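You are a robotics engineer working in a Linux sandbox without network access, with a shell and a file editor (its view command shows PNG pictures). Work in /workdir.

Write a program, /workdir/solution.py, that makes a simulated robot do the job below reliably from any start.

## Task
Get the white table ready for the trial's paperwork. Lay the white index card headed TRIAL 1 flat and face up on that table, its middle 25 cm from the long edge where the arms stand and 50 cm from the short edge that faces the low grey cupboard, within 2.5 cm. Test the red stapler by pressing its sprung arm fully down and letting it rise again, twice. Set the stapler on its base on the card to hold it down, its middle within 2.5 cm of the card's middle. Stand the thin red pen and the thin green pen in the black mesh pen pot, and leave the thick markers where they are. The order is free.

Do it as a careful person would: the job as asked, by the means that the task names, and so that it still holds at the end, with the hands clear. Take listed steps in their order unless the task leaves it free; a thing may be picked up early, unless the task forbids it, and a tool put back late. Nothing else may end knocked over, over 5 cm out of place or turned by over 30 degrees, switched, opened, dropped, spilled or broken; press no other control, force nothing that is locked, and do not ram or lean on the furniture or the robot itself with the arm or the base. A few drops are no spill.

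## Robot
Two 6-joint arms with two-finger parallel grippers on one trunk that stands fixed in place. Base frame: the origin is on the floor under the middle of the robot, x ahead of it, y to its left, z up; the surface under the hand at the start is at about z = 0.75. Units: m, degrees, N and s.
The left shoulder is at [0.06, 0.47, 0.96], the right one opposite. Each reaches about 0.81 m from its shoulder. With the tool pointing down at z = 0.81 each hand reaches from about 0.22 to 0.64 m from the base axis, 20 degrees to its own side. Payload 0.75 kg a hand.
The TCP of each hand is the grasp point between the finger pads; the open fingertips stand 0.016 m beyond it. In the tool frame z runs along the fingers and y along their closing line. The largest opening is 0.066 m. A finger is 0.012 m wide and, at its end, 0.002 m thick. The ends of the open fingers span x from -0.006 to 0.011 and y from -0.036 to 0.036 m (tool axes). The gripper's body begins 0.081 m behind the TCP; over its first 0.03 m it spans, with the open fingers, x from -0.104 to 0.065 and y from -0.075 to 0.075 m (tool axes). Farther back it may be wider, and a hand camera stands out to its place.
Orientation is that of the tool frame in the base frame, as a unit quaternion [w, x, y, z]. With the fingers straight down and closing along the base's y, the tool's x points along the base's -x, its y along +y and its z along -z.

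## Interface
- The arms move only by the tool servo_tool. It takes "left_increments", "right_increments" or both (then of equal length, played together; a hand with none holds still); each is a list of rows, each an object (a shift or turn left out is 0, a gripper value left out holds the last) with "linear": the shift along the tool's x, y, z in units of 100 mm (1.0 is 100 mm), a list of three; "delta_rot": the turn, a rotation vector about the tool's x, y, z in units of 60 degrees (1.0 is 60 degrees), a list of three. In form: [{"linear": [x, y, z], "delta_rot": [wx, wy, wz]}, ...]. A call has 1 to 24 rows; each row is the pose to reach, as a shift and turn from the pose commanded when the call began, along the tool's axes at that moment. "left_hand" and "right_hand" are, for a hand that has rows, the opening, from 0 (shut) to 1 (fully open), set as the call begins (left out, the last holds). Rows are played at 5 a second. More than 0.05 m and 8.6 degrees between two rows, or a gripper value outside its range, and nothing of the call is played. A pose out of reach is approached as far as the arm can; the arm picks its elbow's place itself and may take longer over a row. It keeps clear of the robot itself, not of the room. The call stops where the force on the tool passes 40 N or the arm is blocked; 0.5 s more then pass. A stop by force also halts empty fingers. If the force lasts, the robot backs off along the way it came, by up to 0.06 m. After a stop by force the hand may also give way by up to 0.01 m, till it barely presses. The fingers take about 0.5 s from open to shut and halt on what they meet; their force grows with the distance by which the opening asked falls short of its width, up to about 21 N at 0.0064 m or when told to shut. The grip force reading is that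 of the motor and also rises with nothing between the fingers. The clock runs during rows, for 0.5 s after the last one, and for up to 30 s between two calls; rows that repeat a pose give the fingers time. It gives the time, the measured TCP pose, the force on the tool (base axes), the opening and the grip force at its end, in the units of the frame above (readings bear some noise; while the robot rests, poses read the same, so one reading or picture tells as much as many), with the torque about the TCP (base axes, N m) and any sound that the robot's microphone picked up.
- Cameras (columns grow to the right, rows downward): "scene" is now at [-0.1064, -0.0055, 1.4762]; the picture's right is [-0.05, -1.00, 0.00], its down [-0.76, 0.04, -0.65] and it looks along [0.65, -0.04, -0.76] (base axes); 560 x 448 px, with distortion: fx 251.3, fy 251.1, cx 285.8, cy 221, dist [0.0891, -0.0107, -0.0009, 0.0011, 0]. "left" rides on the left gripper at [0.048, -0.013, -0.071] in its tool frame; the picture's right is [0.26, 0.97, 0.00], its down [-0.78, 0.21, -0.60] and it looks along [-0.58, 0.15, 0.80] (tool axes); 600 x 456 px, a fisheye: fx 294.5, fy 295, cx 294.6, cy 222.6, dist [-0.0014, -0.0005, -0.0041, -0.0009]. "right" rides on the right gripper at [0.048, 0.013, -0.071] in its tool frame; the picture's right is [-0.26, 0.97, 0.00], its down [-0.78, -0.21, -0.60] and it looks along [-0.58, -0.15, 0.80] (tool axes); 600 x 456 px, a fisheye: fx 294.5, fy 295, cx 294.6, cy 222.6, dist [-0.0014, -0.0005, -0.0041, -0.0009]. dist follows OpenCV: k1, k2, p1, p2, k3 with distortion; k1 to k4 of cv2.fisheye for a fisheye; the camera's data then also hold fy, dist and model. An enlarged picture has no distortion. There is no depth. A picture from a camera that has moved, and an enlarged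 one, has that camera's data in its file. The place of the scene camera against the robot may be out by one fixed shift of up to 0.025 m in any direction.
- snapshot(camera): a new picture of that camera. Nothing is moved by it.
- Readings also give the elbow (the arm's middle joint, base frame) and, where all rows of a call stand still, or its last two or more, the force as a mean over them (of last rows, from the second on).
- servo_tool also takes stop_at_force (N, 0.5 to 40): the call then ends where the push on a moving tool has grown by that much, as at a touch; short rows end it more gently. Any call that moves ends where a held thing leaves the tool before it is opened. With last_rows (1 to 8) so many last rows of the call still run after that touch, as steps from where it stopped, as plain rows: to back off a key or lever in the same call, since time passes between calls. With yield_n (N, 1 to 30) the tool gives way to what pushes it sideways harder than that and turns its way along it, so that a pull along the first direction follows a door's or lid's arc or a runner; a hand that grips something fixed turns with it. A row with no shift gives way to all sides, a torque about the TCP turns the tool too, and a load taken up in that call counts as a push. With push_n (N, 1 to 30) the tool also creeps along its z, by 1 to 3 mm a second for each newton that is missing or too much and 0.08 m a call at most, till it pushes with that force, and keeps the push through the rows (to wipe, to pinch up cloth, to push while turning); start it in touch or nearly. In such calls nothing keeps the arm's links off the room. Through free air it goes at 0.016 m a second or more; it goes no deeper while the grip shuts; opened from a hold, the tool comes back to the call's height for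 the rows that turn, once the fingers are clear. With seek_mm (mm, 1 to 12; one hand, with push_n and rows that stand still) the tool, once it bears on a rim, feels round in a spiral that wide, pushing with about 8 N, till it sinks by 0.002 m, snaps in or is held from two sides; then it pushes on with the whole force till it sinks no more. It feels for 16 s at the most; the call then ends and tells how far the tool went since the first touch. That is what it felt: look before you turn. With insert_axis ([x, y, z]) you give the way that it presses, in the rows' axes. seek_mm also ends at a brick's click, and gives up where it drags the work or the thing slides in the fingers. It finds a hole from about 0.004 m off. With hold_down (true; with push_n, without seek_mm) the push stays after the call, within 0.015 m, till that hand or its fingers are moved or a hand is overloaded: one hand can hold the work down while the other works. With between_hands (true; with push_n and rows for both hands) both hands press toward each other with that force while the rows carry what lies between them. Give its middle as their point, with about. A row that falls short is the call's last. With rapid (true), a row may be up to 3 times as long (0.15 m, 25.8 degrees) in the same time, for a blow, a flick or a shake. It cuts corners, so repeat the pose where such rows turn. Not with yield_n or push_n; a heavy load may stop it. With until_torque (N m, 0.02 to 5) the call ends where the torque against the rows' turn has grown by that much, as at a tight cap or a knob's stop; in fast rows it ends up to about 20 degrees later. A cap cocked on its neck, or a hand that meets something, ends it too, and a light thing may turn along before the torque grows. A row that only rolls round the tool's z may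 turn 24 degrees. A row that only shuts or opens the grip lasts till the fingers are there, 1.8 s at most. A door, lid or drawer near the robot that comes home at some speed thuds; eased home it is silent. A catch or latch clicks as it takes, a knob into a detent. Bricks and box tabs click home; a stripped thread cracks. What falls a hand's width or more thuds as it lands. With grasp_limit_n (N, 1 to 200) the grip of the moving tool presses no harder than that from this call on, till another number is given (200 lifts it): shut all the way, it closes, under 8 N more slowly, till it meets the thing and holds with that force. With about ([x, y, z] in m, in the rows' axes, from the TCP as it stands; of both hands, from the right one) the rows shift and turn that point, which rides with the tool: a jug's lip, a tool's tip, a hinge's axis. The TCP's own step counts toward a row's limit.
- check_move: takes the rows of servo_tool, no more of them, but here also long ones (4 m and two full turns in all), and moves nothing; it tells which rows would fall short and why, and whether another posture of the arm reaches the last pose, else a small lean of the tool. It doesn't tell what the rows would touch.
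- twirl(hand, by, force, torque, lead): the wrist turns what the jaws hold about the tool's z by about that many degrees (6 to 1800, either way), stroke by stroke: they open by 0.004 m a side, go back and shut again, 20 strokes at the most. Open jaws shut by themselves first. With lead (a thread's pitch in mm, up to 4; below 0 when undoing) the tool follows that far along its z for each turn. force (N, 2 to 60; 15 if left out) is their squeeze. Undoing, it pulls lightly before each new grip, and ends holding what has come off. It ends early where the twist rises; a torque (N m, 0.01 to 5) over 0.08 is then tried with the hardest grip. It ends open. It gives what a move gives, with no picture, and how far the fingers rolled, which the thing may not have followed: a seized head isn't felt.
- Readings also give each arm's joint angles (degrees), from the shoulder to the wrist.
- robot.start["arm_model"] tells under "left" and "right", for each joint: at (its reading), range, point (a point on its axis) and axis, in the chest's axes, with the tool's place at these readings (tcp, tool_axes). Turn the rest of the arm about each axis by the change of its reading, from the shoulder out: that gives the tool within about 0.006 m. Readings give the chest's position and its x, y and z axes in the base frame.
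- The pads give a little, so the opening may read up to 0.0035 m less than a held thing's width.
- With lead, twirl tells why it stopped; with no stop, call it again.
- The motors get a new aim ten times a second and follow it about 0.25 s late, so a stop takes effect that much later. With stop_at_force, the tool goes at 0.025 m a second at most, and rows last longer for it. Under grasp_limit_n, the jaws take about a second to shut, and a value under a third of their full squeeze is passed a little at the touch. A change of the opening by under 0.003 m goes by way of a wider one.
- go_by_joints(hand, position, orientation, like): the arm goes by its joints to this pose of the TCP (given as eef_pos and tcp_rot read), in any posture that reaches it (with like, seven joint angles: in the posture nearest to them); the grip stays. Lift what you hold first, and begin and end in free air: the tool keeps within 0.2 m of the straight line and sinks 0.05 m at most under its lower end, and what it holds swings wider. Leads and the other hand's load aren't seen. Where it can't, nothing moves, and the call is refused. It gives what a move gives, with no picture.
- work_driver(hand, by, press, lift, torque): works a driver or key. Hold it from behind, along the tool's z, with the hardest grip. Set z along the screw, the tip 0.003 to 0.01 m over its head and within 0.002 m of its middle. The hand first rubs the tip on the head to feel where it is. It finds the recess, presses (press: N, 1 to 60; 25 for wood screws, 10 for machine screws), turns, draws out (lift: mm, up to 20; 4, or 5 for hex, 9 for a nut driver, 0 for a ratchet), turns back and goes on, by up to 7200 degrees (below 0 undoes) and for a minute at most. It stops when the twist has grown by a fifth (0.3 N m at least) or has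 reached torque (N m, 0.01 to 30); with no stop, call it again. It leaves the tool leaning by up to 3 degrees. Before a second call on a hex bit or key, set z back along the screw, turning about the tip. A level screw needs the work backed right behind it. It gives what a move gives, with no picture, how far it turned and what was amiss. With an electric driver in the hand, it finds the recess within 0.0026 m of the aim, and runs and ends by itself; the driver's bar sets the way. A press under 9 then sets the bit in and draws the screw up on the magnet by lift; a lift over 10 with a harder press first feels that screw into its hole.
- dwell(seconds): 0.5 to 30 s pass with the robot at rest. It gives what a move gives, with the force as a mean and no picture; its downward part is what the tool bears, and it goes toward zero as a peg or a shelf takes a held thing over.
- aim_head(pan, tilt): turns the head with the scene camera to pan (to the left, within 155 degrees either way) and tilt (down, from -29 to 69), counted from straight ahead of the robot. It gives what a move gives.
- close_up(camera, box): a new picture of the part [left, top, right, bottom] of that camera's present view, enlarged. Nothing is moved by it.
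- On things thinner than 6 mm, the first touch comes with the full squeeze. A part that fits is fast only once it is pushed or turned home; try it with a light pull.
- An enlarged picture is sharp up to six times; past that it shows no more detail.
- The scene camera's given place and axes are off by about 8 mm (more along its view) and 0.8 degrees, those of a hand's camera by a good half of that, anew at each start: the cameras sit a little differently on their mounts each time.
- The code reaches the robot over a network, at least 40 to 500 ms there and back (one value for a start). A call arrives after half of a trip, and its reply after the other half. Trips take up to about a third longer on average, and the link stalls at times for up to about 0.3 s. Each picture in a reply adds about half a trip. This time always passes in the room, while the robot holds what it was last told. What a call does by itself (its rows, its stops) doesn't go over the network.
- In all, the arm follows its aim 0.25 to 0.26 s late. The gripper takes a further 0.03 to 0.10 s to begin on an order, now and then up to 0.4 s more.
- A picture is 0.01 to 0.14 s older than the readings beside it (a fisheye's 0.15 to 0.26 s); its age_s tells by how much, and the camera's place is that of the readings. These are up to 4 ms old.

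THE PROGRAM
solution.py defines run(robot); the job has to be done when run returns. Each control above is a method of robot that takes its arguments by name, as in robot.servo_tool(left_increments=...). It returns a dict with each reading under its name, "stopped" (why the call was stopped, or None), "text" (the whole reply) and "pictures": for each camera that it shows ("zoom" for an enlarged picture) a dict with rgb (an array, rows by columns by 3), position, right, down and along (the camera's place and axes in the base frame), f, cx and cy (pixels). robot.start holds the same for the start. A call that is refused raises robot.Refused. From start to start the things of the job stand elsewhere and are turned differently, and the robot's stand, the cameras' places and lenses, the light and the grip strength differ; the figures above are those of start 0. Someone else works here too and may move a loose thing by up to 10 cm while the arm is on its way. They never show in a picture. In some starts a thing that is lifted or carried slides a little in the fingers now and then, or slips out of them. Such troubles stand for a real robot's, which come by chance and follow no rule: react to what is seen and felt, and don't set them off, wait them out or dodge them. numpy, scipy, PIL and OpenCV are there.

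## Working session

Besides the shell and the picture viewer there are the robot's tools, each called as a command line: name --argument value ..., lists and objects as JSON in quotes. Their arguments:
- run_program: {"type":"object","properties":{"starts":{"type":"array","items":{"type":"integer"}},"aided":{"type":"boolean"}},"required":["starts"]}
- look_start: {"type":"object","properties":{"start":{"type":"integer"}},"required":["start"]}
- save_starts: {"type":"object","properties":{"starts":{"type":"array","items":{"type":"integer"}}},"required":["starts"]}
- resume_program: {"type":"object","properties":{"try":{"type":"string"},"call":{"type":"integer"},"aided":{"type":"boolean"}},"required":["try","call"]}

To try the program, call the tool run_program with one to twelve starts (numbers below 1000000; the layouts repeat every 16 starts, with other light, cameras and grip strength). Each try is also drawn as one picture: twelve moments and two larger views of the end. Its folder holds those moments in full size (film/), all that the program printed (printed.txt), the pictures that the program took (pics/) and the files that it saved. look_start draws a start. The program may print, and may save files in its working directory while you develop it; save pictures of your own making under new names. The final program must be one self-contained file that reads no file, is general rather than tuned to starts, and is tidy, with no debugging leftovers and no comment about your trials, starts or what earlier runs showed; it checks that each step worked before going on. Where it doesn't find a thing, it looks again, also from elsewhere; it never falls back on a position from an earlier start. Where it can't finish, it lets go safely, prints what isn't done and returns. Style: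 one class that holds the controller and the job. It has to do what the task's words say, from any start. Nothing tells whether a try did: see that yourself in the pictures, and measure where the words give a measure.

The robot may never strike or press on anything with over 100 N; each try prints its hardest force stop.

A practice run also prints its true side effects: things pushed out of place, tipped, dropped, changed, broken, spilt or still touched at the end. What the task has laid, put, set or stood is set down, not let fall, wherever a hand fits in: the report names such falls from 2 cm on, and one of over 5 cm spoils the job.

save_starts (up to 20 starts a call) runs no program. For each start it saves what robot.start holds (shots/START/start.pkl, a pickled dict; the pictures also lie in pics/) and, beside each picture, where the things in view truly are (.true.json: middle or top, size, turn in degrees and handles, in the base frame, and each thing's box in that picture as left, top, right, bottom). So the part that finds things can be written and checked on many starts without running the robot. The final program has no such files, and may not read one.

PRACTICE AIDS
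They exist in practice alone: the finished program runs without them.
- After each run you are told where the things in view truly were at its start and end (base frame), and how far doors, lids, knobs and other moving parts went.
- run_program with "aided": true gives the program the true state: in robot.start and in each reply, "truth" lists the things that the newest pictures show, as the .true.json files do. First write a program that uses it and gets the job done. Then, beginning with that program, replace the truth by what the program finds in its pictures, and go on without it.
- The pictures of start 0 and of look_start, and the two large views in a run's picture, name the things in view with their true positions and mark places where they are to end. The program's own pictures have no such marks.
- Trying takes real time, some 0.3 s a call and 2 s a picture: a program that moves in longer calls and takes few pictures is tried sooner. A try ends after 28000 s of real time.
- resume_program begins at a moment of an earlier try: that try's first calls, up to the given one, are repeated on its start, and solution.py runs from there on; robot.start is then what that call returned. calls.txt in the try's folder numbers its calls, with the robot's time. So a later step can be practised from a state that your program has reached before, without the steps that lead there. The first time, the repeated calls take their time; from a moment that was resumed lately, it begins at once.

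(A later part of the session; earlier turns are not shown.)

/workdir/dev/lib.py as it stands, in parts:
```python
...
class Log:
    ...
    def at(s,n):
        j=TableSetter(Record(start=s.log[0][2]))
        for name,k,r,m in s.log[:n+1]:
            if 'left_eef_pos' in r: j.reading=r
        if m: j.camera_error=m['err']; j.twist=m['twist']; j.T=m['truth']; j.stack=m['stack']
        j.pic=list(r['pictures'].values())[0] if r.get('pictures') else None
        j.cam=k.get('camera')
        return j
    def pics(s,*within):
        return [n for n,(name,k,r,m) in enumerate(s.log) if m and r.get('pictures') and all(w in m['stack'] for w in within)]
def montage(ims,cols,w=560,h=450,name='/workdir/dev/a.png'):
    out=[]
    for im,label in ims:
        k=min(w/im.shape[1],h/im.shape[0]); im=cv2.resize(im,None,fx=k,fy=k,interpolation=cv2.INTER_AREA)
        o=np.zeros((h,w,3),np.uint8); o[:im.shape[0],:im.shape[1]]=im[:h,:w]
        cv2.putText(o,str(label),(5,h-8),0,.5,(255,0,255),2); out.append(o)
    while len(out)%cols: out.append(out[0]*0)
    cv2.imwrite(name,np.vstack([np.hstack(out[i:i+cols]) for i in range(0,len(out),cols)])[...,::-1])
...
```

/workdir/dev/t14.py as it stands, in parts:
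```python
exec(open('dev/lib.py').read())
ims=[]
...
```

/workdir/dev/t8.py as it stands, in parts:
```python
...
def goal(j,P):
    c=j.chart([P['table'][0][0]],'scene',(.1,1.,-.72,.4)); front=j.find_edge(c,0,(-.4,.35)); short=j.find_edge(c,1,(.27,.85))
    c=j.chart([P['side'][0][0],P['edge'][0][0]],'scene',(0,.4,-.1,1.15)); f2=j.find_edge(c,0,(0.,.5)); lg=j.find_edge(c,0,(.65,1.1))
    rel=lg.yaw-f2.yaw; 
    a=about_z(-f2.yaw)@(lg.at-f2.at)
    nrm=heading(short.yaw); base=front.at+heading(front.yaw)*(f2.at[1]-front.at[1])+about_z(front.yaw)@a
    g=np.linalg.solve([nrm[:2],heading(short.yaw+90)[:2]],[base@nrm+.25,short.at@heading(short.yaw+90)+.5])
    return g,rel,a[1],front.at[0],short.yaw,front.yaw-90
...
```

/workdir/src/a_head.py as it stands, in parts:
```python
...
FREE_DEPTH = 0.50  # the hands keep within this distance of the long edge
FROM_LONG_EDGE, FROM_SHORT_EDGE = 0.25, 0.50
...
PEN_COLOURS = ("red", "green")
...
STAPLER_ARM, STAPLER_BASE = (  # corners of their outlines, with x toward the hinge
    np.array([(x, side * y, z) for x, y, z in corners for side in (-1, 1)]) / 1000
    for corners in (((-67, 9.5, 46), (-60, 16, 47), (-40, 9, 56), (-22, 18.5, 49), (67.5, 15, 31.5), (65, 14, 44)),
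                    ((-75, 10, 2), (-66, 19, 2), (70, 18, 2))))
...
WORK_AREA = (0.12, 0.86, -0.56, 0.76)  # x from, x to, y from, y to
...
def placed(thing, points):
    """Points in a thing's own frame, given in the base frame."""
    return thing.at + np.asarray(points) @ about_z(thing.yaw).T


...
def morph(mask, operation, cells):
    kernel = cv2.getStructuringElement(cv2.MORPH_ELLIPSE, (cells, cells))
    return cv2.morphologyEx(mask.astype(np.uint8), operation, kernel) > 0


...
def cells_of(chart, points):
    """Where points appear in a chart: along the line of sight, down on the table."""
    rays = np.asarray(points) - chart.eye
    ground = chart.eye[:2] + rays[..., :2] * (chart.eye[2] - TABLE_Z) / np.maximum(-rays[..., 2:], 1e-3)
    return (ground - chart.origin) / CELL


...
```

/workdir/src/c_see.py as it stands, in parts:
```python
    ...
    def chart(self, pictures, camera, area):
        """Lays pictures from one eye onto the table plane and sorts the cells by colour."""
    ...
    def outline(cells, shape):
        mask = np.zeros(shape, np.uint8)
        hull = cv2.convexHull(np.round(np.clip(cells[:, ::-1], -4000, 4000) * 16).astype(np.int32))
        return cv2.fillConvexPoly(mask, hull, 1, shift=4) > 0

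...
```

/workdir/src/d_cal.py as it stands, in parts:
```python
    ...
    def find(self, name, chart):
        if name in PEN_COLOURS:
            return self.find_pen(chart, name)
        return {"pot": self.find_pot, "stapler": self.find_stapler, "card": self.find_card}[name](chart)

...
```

View /workdir/start0/pics/000_scene.png

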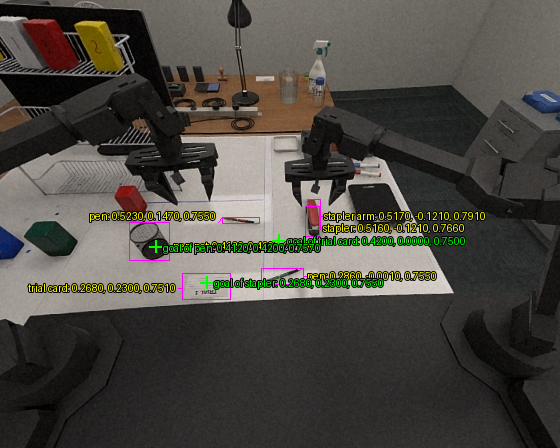

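View /workdir/runs/007_start0/film.png

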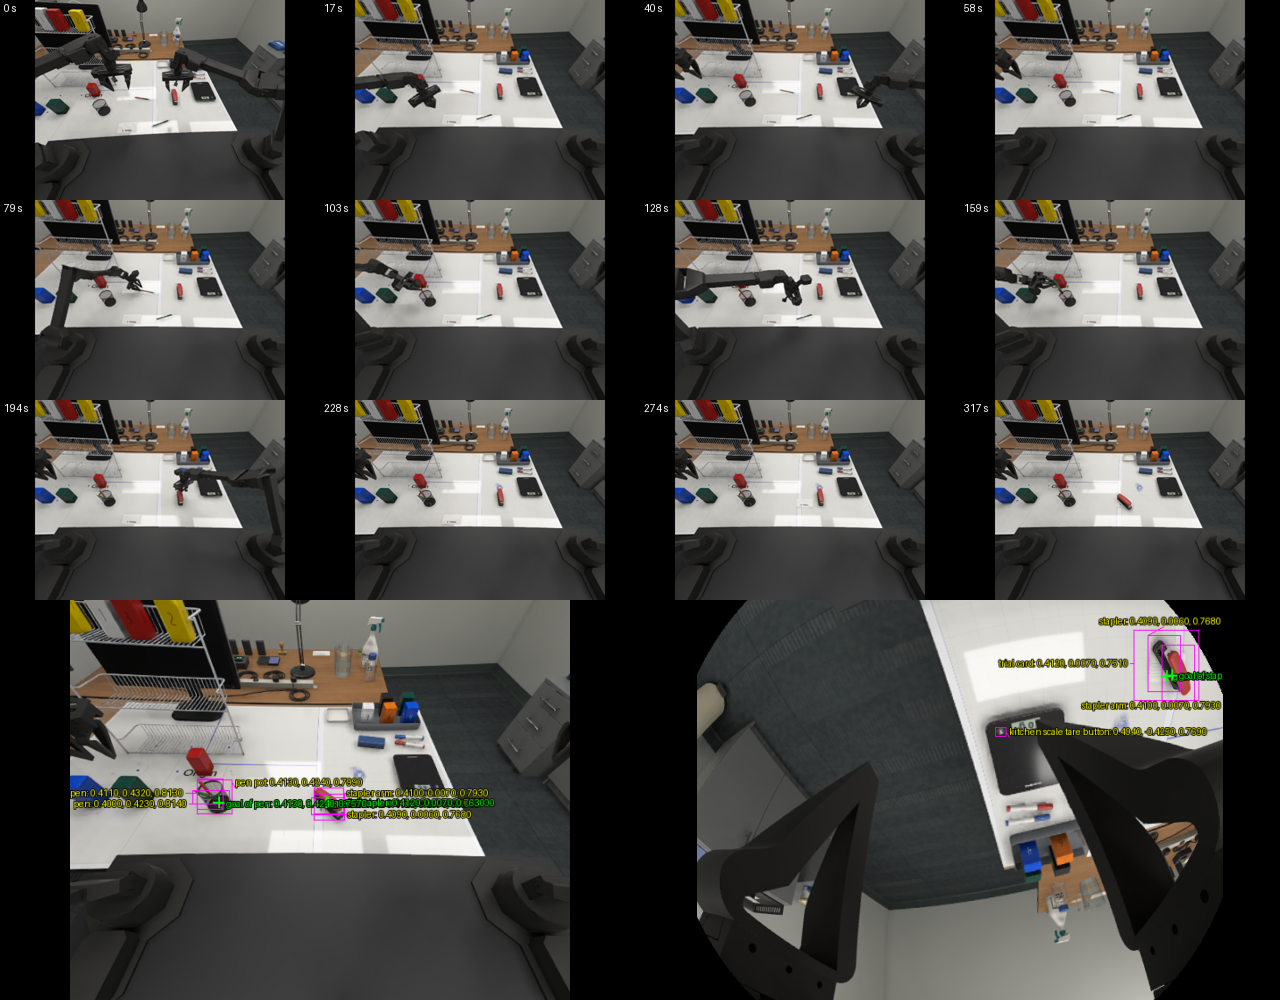

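```bash
cd /workdir && sed -n '/press_stapler/,$p' runs/007_start3/out.txt | grep -v 'move err' | cut -c1-170 | head -130
```

```text
> press_stapler
> approach {hand=right opening=0.010 cost=0.153 joints=[30.811 30.138 65.567  0.    84.295 30.536]} stapler
   #215 286s swing r tips [ 481.6 -216.5  940.2] F [-15.6, -9.7, -2.9] w 0.0357 q [30 30 67  0 84 30] 
   #216 288s move r tips [ 482.4 -214.7  854.9] F [2.7, 0.8, 5.4] w 0.066 q  
   #217 pic zoom
   find stapler glance eye 1.48 {at=[ 0.502 -0.214  0.75 ] yaw=0.691 score=0.893} ERR [-0.3  0. ] 1
   #218 pic right
   find stapler confirm eye 0.94 {at=[ 0.5   -0.217  0.75 ] yaw=1.234 score=0.938} ERR [-2.4 -3.3] 1
   #219 290s move r tips [ 456.1 -218.   827.4] F [17.3, 10.0, -6.0] w 0.0099 q  
   #220 292s move r tips [ 462.6 -213.2  817.1] F [3.1, 1.9, 5.7] w 0.0099 q  
> feel_down right 0.776 0.008 5.000
   #221 293s nudge r tips [ 461.9 -213.7  813. ] F [1.9, 1.1, 5.6] w 0.0099 q  
   #222 294s nudge r tips [ 461.9 -213.5  810.6] F [2.3, 1.5, 5.0] w 0.0099 q  
   #223 295s nudge r tips [ 461.7 -213.4  808.5] F [1.5, 0.9, 6.8] w 0.0099 q  
        ~ arm 1.1
   #224 296s nudge r tips [ 461.6 -213.   806.2] F [0.9, 0.0, 8.6] w 0.0099 q  
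        ~ arm 2.6
   #225 297s nudge r tips [ 461.4 -212.4  804.4] F [0.3, 1.0, 8.5] w 0.0099 q  
        ~ arm 3.8
   #226 298s nudge r tips [ 460.8 -212.5  801.4] F [-1.4, -1.0, 10.0] w 0.0099 q  
        ~ arm 5.9
   #227 300s nudge r tips [ 460.7 -212.3  799.2] F [-0.7, 1.5, 10.2] w 0.0099 q  
        ~ arm 7.1
   #228 301s nudge r tips [ 460.  -212.5  795.9] F [-5.7, -1.4, 10.7] w 0.0099 q   heard: thud
        ~ arm 9.0
   #229 302s nudge r tips [ 460.3 -212.3  795.8] F [-5.4, -1.6, 15.5] w 0.0099 q  
   #230 303s nudge r tips [ 461.  -211.8  795.7] F [-1.8, -0.3, 22.7] w 0.0099 q  
   #231 304s nudge r tips [ 461.3 -211.6  795.7] F [-3.6, -1.2, 24.2] w 0.0099 q  
< feel_down True 0.0s
   #232 307s move r tips [ 452.8 -218.1  855.4] F [-0.1, 0.4, -8.6] w 0.0099 q  
        ~ arm -0.0
   #233 308s move r tips [ 460.5 -213.1  833.1] F [2.4, 1.5, 6.4] w 0.0099 q  
   #234 309s move r tips [ 460.8 -213.8  819.1] F [-2.1, -0.1, 5.3] w 0.0099 q  
> feel_down right 0.776 0.008 5.000
   #235 311s nudge r tips [ 461.  -213.9  816.4] F [-0.3, -0.2, 4.7] w 0.0099 q  
   #236 312s nudge r tips [ 461.2 -213.4  814.1] F [2.8, 2.9, 6.2] w 0.0099 q  
   #237 313s nudge r tips [ 461.7 -213.3  811. ] F [1.5, 1.7, 5.0] w 0.0099 q  
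   #238 314s nudge r tips [ 461.5 -213.2  809.4] F [-0.4, 0.2, 6.7] w 0.0099 q  
        ~ arm 0.7
   #239 315s nudge r tips [ 461.9 -213.1  806.1] F [-2.1, -0.3, 8.0] w 0.0099 q  
        ~ arm 2.6
   #240 316s nudge r tips [ 461.5 -212.8  804.5] F [0.7, 1.4, 8.3] w 0.0099 q  
        ~ arm 3.8
   #241 318s nudge r tips [ 460.9 -212.5  801.7] F [1.6, 0.1, 9.7] w 0.0099 q  
        ~ arm 5.3
   #242 319s nudge r tips [ 460.8 -212.7  799.6] F [-2.3, -0.6, 9.8] w 0.0095 q  
        ~ arm 6.8
   #243 320s nudge r tips [ 460.4 -212.5  796.4] F [-0.4, 0.9, 10.9] w 0.0095 q  
        ~ arm 8.5
   #244 321s nudge r tips [ 460.3 -212.2  795.9] F [-6.3, -2.8, 12.9] w 0.0095 q  
        ~ arm 9.0
        ~ stapler [0.504, -0.213, 0.766] 0.0 tilt 0 [0.75, 0.782]
   #245 322s nudge r tips [ 460.5 -212.   795.8] F [-5.0, -2.9, 17.4] w 0.0095 q  
   #246 323s nudge r tips [ 460.9 -211.8  795.7] F [-7.2, -5.3, 21.5] w 0.0095 q  
< feel_down True 0.0s
   #247 326s move r tips [ 452.4 -217.8  857.4] F [0.4, 1.3, -9.3] w 0.0099 q  
        ~ arm -0.0
> survey
   #248 327s move r tips [ 444.8 -224.3  947.6] F [0.3, -0.2, -7.7] w 0.0099 q  
   #249 329s swing r tips [ 254.6 -469.7 1128.7] F [9.0, 0.4, 6.7] w 0.0099 q [  0 -34 105   0 100   0] 
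   #250 pic scene
   #251 pic zoom
   #252 pic zoom
   #253 pic zoom
   find pot survey eye 1.48 {at=[0.569 0.169 0.75 ] yaw=0.000 score=0.8455114} ERR [-3.7  3.3] -56
   find stapler survey eye 1.48 {at=[ 0.505 -0.213  0.75 ] yaw=0.230 score=0.914} ERR [1.  0.3] 0
   find card survey eye 1.48 {at=[0.277 0.143 0.75 ] yaw=-0.800 score=1.125} ERR [-3.1  2.8] -91
   find red survey eye 1.48 {at=[0.624 0.178 0.75 ] yaw=153.203 score=0.530} ERR [60.5 18.3] 66
   find green survey eye 1.48 {at=[0.656 0.216 0.75 ] yaw=-164.608 score=0.724} ERR [70.6 21.4] -154
> slide_card
> approach {hand=left opening=0.040 cost=0.420 joints=[ 55.564  -4.845 116.073   1.101  56.811  -4.942]} card
   #254 336s swing l tips [257.9 179.  945.1] F [-0.4, 2.5, 4.4] w 0.0299 q [ 54  -5 116   1  57  -5] 
   #255 338s move l tips [255.2 178.2 825.5] F [-0.2, -1.1, 6.9] w 0.066 q  
   #256 pic zoom
   find card glance eye 1.48 {at=[0.277 0.142 0.75 ] yaw=0.000 score=0.836} ERR [-3.  2.] -90
   #257 pic left
   find card confirm eye 0.9 {at=[0.278 0.154 0.75 ] yaw=-9.600 score=1.114} ERR [-1.6 14.2] -100
   #258 342s move l tips [275.9 145.1 787. ] F [-7.4, 7.8, 5.5] w 0.0398 q  
   #259 344s move l tips [278.  143.2 775.4] F [1.4, -2.5, 6.2] w 0.0398 q  
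> feel_down left 0.735
   #260 345s nudge l tips [278.4 143.4 771.9] F [-1.3, -0.3, 6.5] w 0.0398 q  
   #261 346s nudge l tips [278.3 143.6 768.8] F [-0.6, 0.5, 6.0] w 0.0398 q  
   #262 347s nudge l tips [278.3 143.8 765.9] F [1.4, -0.9, 6.9] w 0.0398 q  
   #263 348s nudge l tips [278.3 143.7 762.3] F [1.3, 2.2, 6.7] w 0.0398 q  
   #264 350s nudge l tips [278.1 143.9 759.4] F [-0.3, 1.0, 6.6] w 0.0398 q  
   #265 351s nudge l tips [277.9 143.8 756.1] F [1.0, 0.7, 5.7] w 0.0398 q  
   #266 352s nudge l tips [278.1 143.6 754.6] F [0.6, 1.4, 7.0] w 0.0398 q  
   #267 353s nudge l tips [279.2 142.3 754.1] F [-0.8, 0.5, 12.1] w 0.0398 q  
   #268 354s nudge l tips [279.7 141.1 754. ] F [-2.8, 4.4, 18.3] w 0.0398 q  
        ~ card [0.282, 0.138, 0.751] 90.0 tilt 0 [0.75, 0.752]
< feel_down True 0.0s
   #269 356s nudge l tips [304.5 112.6 753.7] F [-9.9, 12.4, 17.0] w 0.0398 q  
        ~ card [0.307, 0.11, 0.751] 90.0 tilt 0 [0.75, 0.752]
   #270 358s nudge l tips [330.9  84.  753.7] F [-10.1, 11.4, 14.1] w 0.0398 q  
        ~ card [0.334, 0.081, 0.751] 89.0 tilt 0 [0.75, 0.752]
   #271 360s nudge l tips [357.4  54.4 753.8] F [-11.6, 12.7, 13.7] w 0.0398 q  
        ~ card [0.36, 0.052, 0.751] 89.0 tilt 0 [0.75, 0.752]
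   #272 361s nudge l tips [383.7  26.4 753.5] F [-11.5, 14.8, 12.1] w 0.0398 q  
        ~ card [0.386, 0.025, 0.751] 89.0 tilt 0 [0.75, 0.752]
   #273 363s nudge l tips [409.5  -1.5 753.6] F [-14.5, 16.6, 12.1] w 0.0398 q  
        ~ card [0.412, -0.002, 0.751] 88.0 tilt 0 [0.75, 0.752]
   #274 pic left
   #275 366s move l tips [403.4   7.5 771.7] F [4.1, -5.8, -8.9] w 0.0398 q  
        ~ card [0.407, 0.004, 0.751] 88.0 tilt 0 [0.75, 0.752]
> survey
   #276 368s move l tips [379.1  38.1 946.8] F [1.6, -1.5, -7.0] w 0.0398 q  
   #277 370s swing l tips [ 254.7  469.3 1128.6] F [9.2, -1.2, 6.7] w 0.0398 q [ -1 -34 105   0 100   0] 
   #278 pic scene
   #279 pic zoom
   #280 pic zoom
   #281 pic zoom
   find pot survey eye 1.48 {at=[0.569 0.169 0.75 ] yaw=0.000 score=0.8480851} ERR [-3.8  3. ] -56
   find stapler survey eye 1.48 {at=[ 0.505 -0.213  0.75 ] yaw=0.198 score=0.915} ERR [0.9 0.3] 0
   find card survey eye 1.48 {at=[0.406 0.008 0.75 ] yaw=-1.200 score=1.117} ERR [-1.5  3.7] -89
   find red survey eye 1.48 {at=[0.624 0.178 0.75 ] yaw=152.914 score=0.532} ERR [60.2 18.4] 66
   find green survey eye 1.48 {at=[0.655 0.216 0.75 ] yaw=-164.531 score=0.725} ERR [70.4 21.4] -154
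> place_stapler ..
> approach {hand=right opening=0.066 cost=4.052 joints=[ 43.322  16.484  90.454 -23.019  63.598  50.196]} stapler
   #282 377s swing r tips [ 443.9 -207.1  940. ] F [-10.7, -9.0, -0.8] w 0.0099 q [ 42  16  91 -22  64  50] 
   #283 379s move r tips [ 443.4 -203.1  833.2] F [0.6, 0.7, 5.8] w 0.066 q  
   #284 pic zoom
   find stapler glance eye 1.48 None 
   #285 pic right
   find stapler confirm eye 0.89 {at=[ 0.509 -0.214  0.75 ] yaw=1.211 score=0.870} ERR [ 4.8 -0.7] 1
   #286 382s move r tips [ 503.3 -216.8  812.6] F [-13.3, -8.4, 2.7] w 0.066 q  
   #287 384s move r tips [ 505.5 -215.6  767.1] F [3.1, 1.9, 5.2] w 0.066 q  
   #288 385s grip r tips [ 505.1 -214.1  766. ] F [-4.9, -4.0, 2.7] w 0.0303 q  
        ~ stapler [0.504, -0.216, 0.767] 0.0 tilt 3 [0.75, 0.784]
> carry {hand=right opening=0.066 cost=4.052 joints=[ 43.322  16.484  90.454 -23.019  63.598  50.196]}
   #289 387s move r tips [ 497.4 -219.6  766.6] F [11.0, 8.4, -11.6] w 0.0303 q  
```

```bash
cd /workdir && python3 - <<'E'
import re
s=open('dev/lib.py').read()
s=s.replace("j.twist=m['twist']; ","j.arm_error=m.get('arm',j.arm_error); j.goal=m.get('goal'); j.things=dict(m.get('things',{})); j.put_in=set(m.get('put_in',())); ")
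s+='''
def survey_at(L,n):
    """job with the chart of the survey whose overview is call n"""
    j=L.at(n); j.overview=j.pic
    j.table=j.chart([L.at(k).pic for k in range(n,n+4)],'scene',WORK_AREA)
    for name in ("pot","stapler","card",*PEN_COLOURS): j.things[name]=j.find(name,j.table)
    if j.goal is not None: j.far_x=j.goal[0]-FROM_LONG_EDGE+FREE_DEPTH
    return j
def surveys(L): return [n for n in L.pics('survey') if L.log[n][0]=='snapshot' and L.log[n][1]['camera']=='scene']
'''
open('dev/lib.py','w').write(s)
E
cat > dev/t15.py <<'E'
exec(open('/workdir/dev/lib.py').read())
ims=[]
for d in ('007_start0','007_start3'):
    L=Log(d); n=surveys(L)[-2]; j=survey_at(L,n)
    st=j.things['stapler']; c=j.table
    own=j.outline(cells_of(c,placed(st,np.vstack([STAPLER_ARM,STAPLER_BASE]))),c.solid.shape)
    im=np.stack([c.solid*255,morph(own,cv2.MORPH_DILATE,25)*120,c.filled*255],-1).astype(np.uint8)
    ims.append((np.ascontiguousarray(im[::-1,::-1]),d)); ims.append((L.at(n+1).pic['rgb'],d))
montage(ims,2,700,420)
E
python3 dev/t15.py
```

```text
(no output)
```

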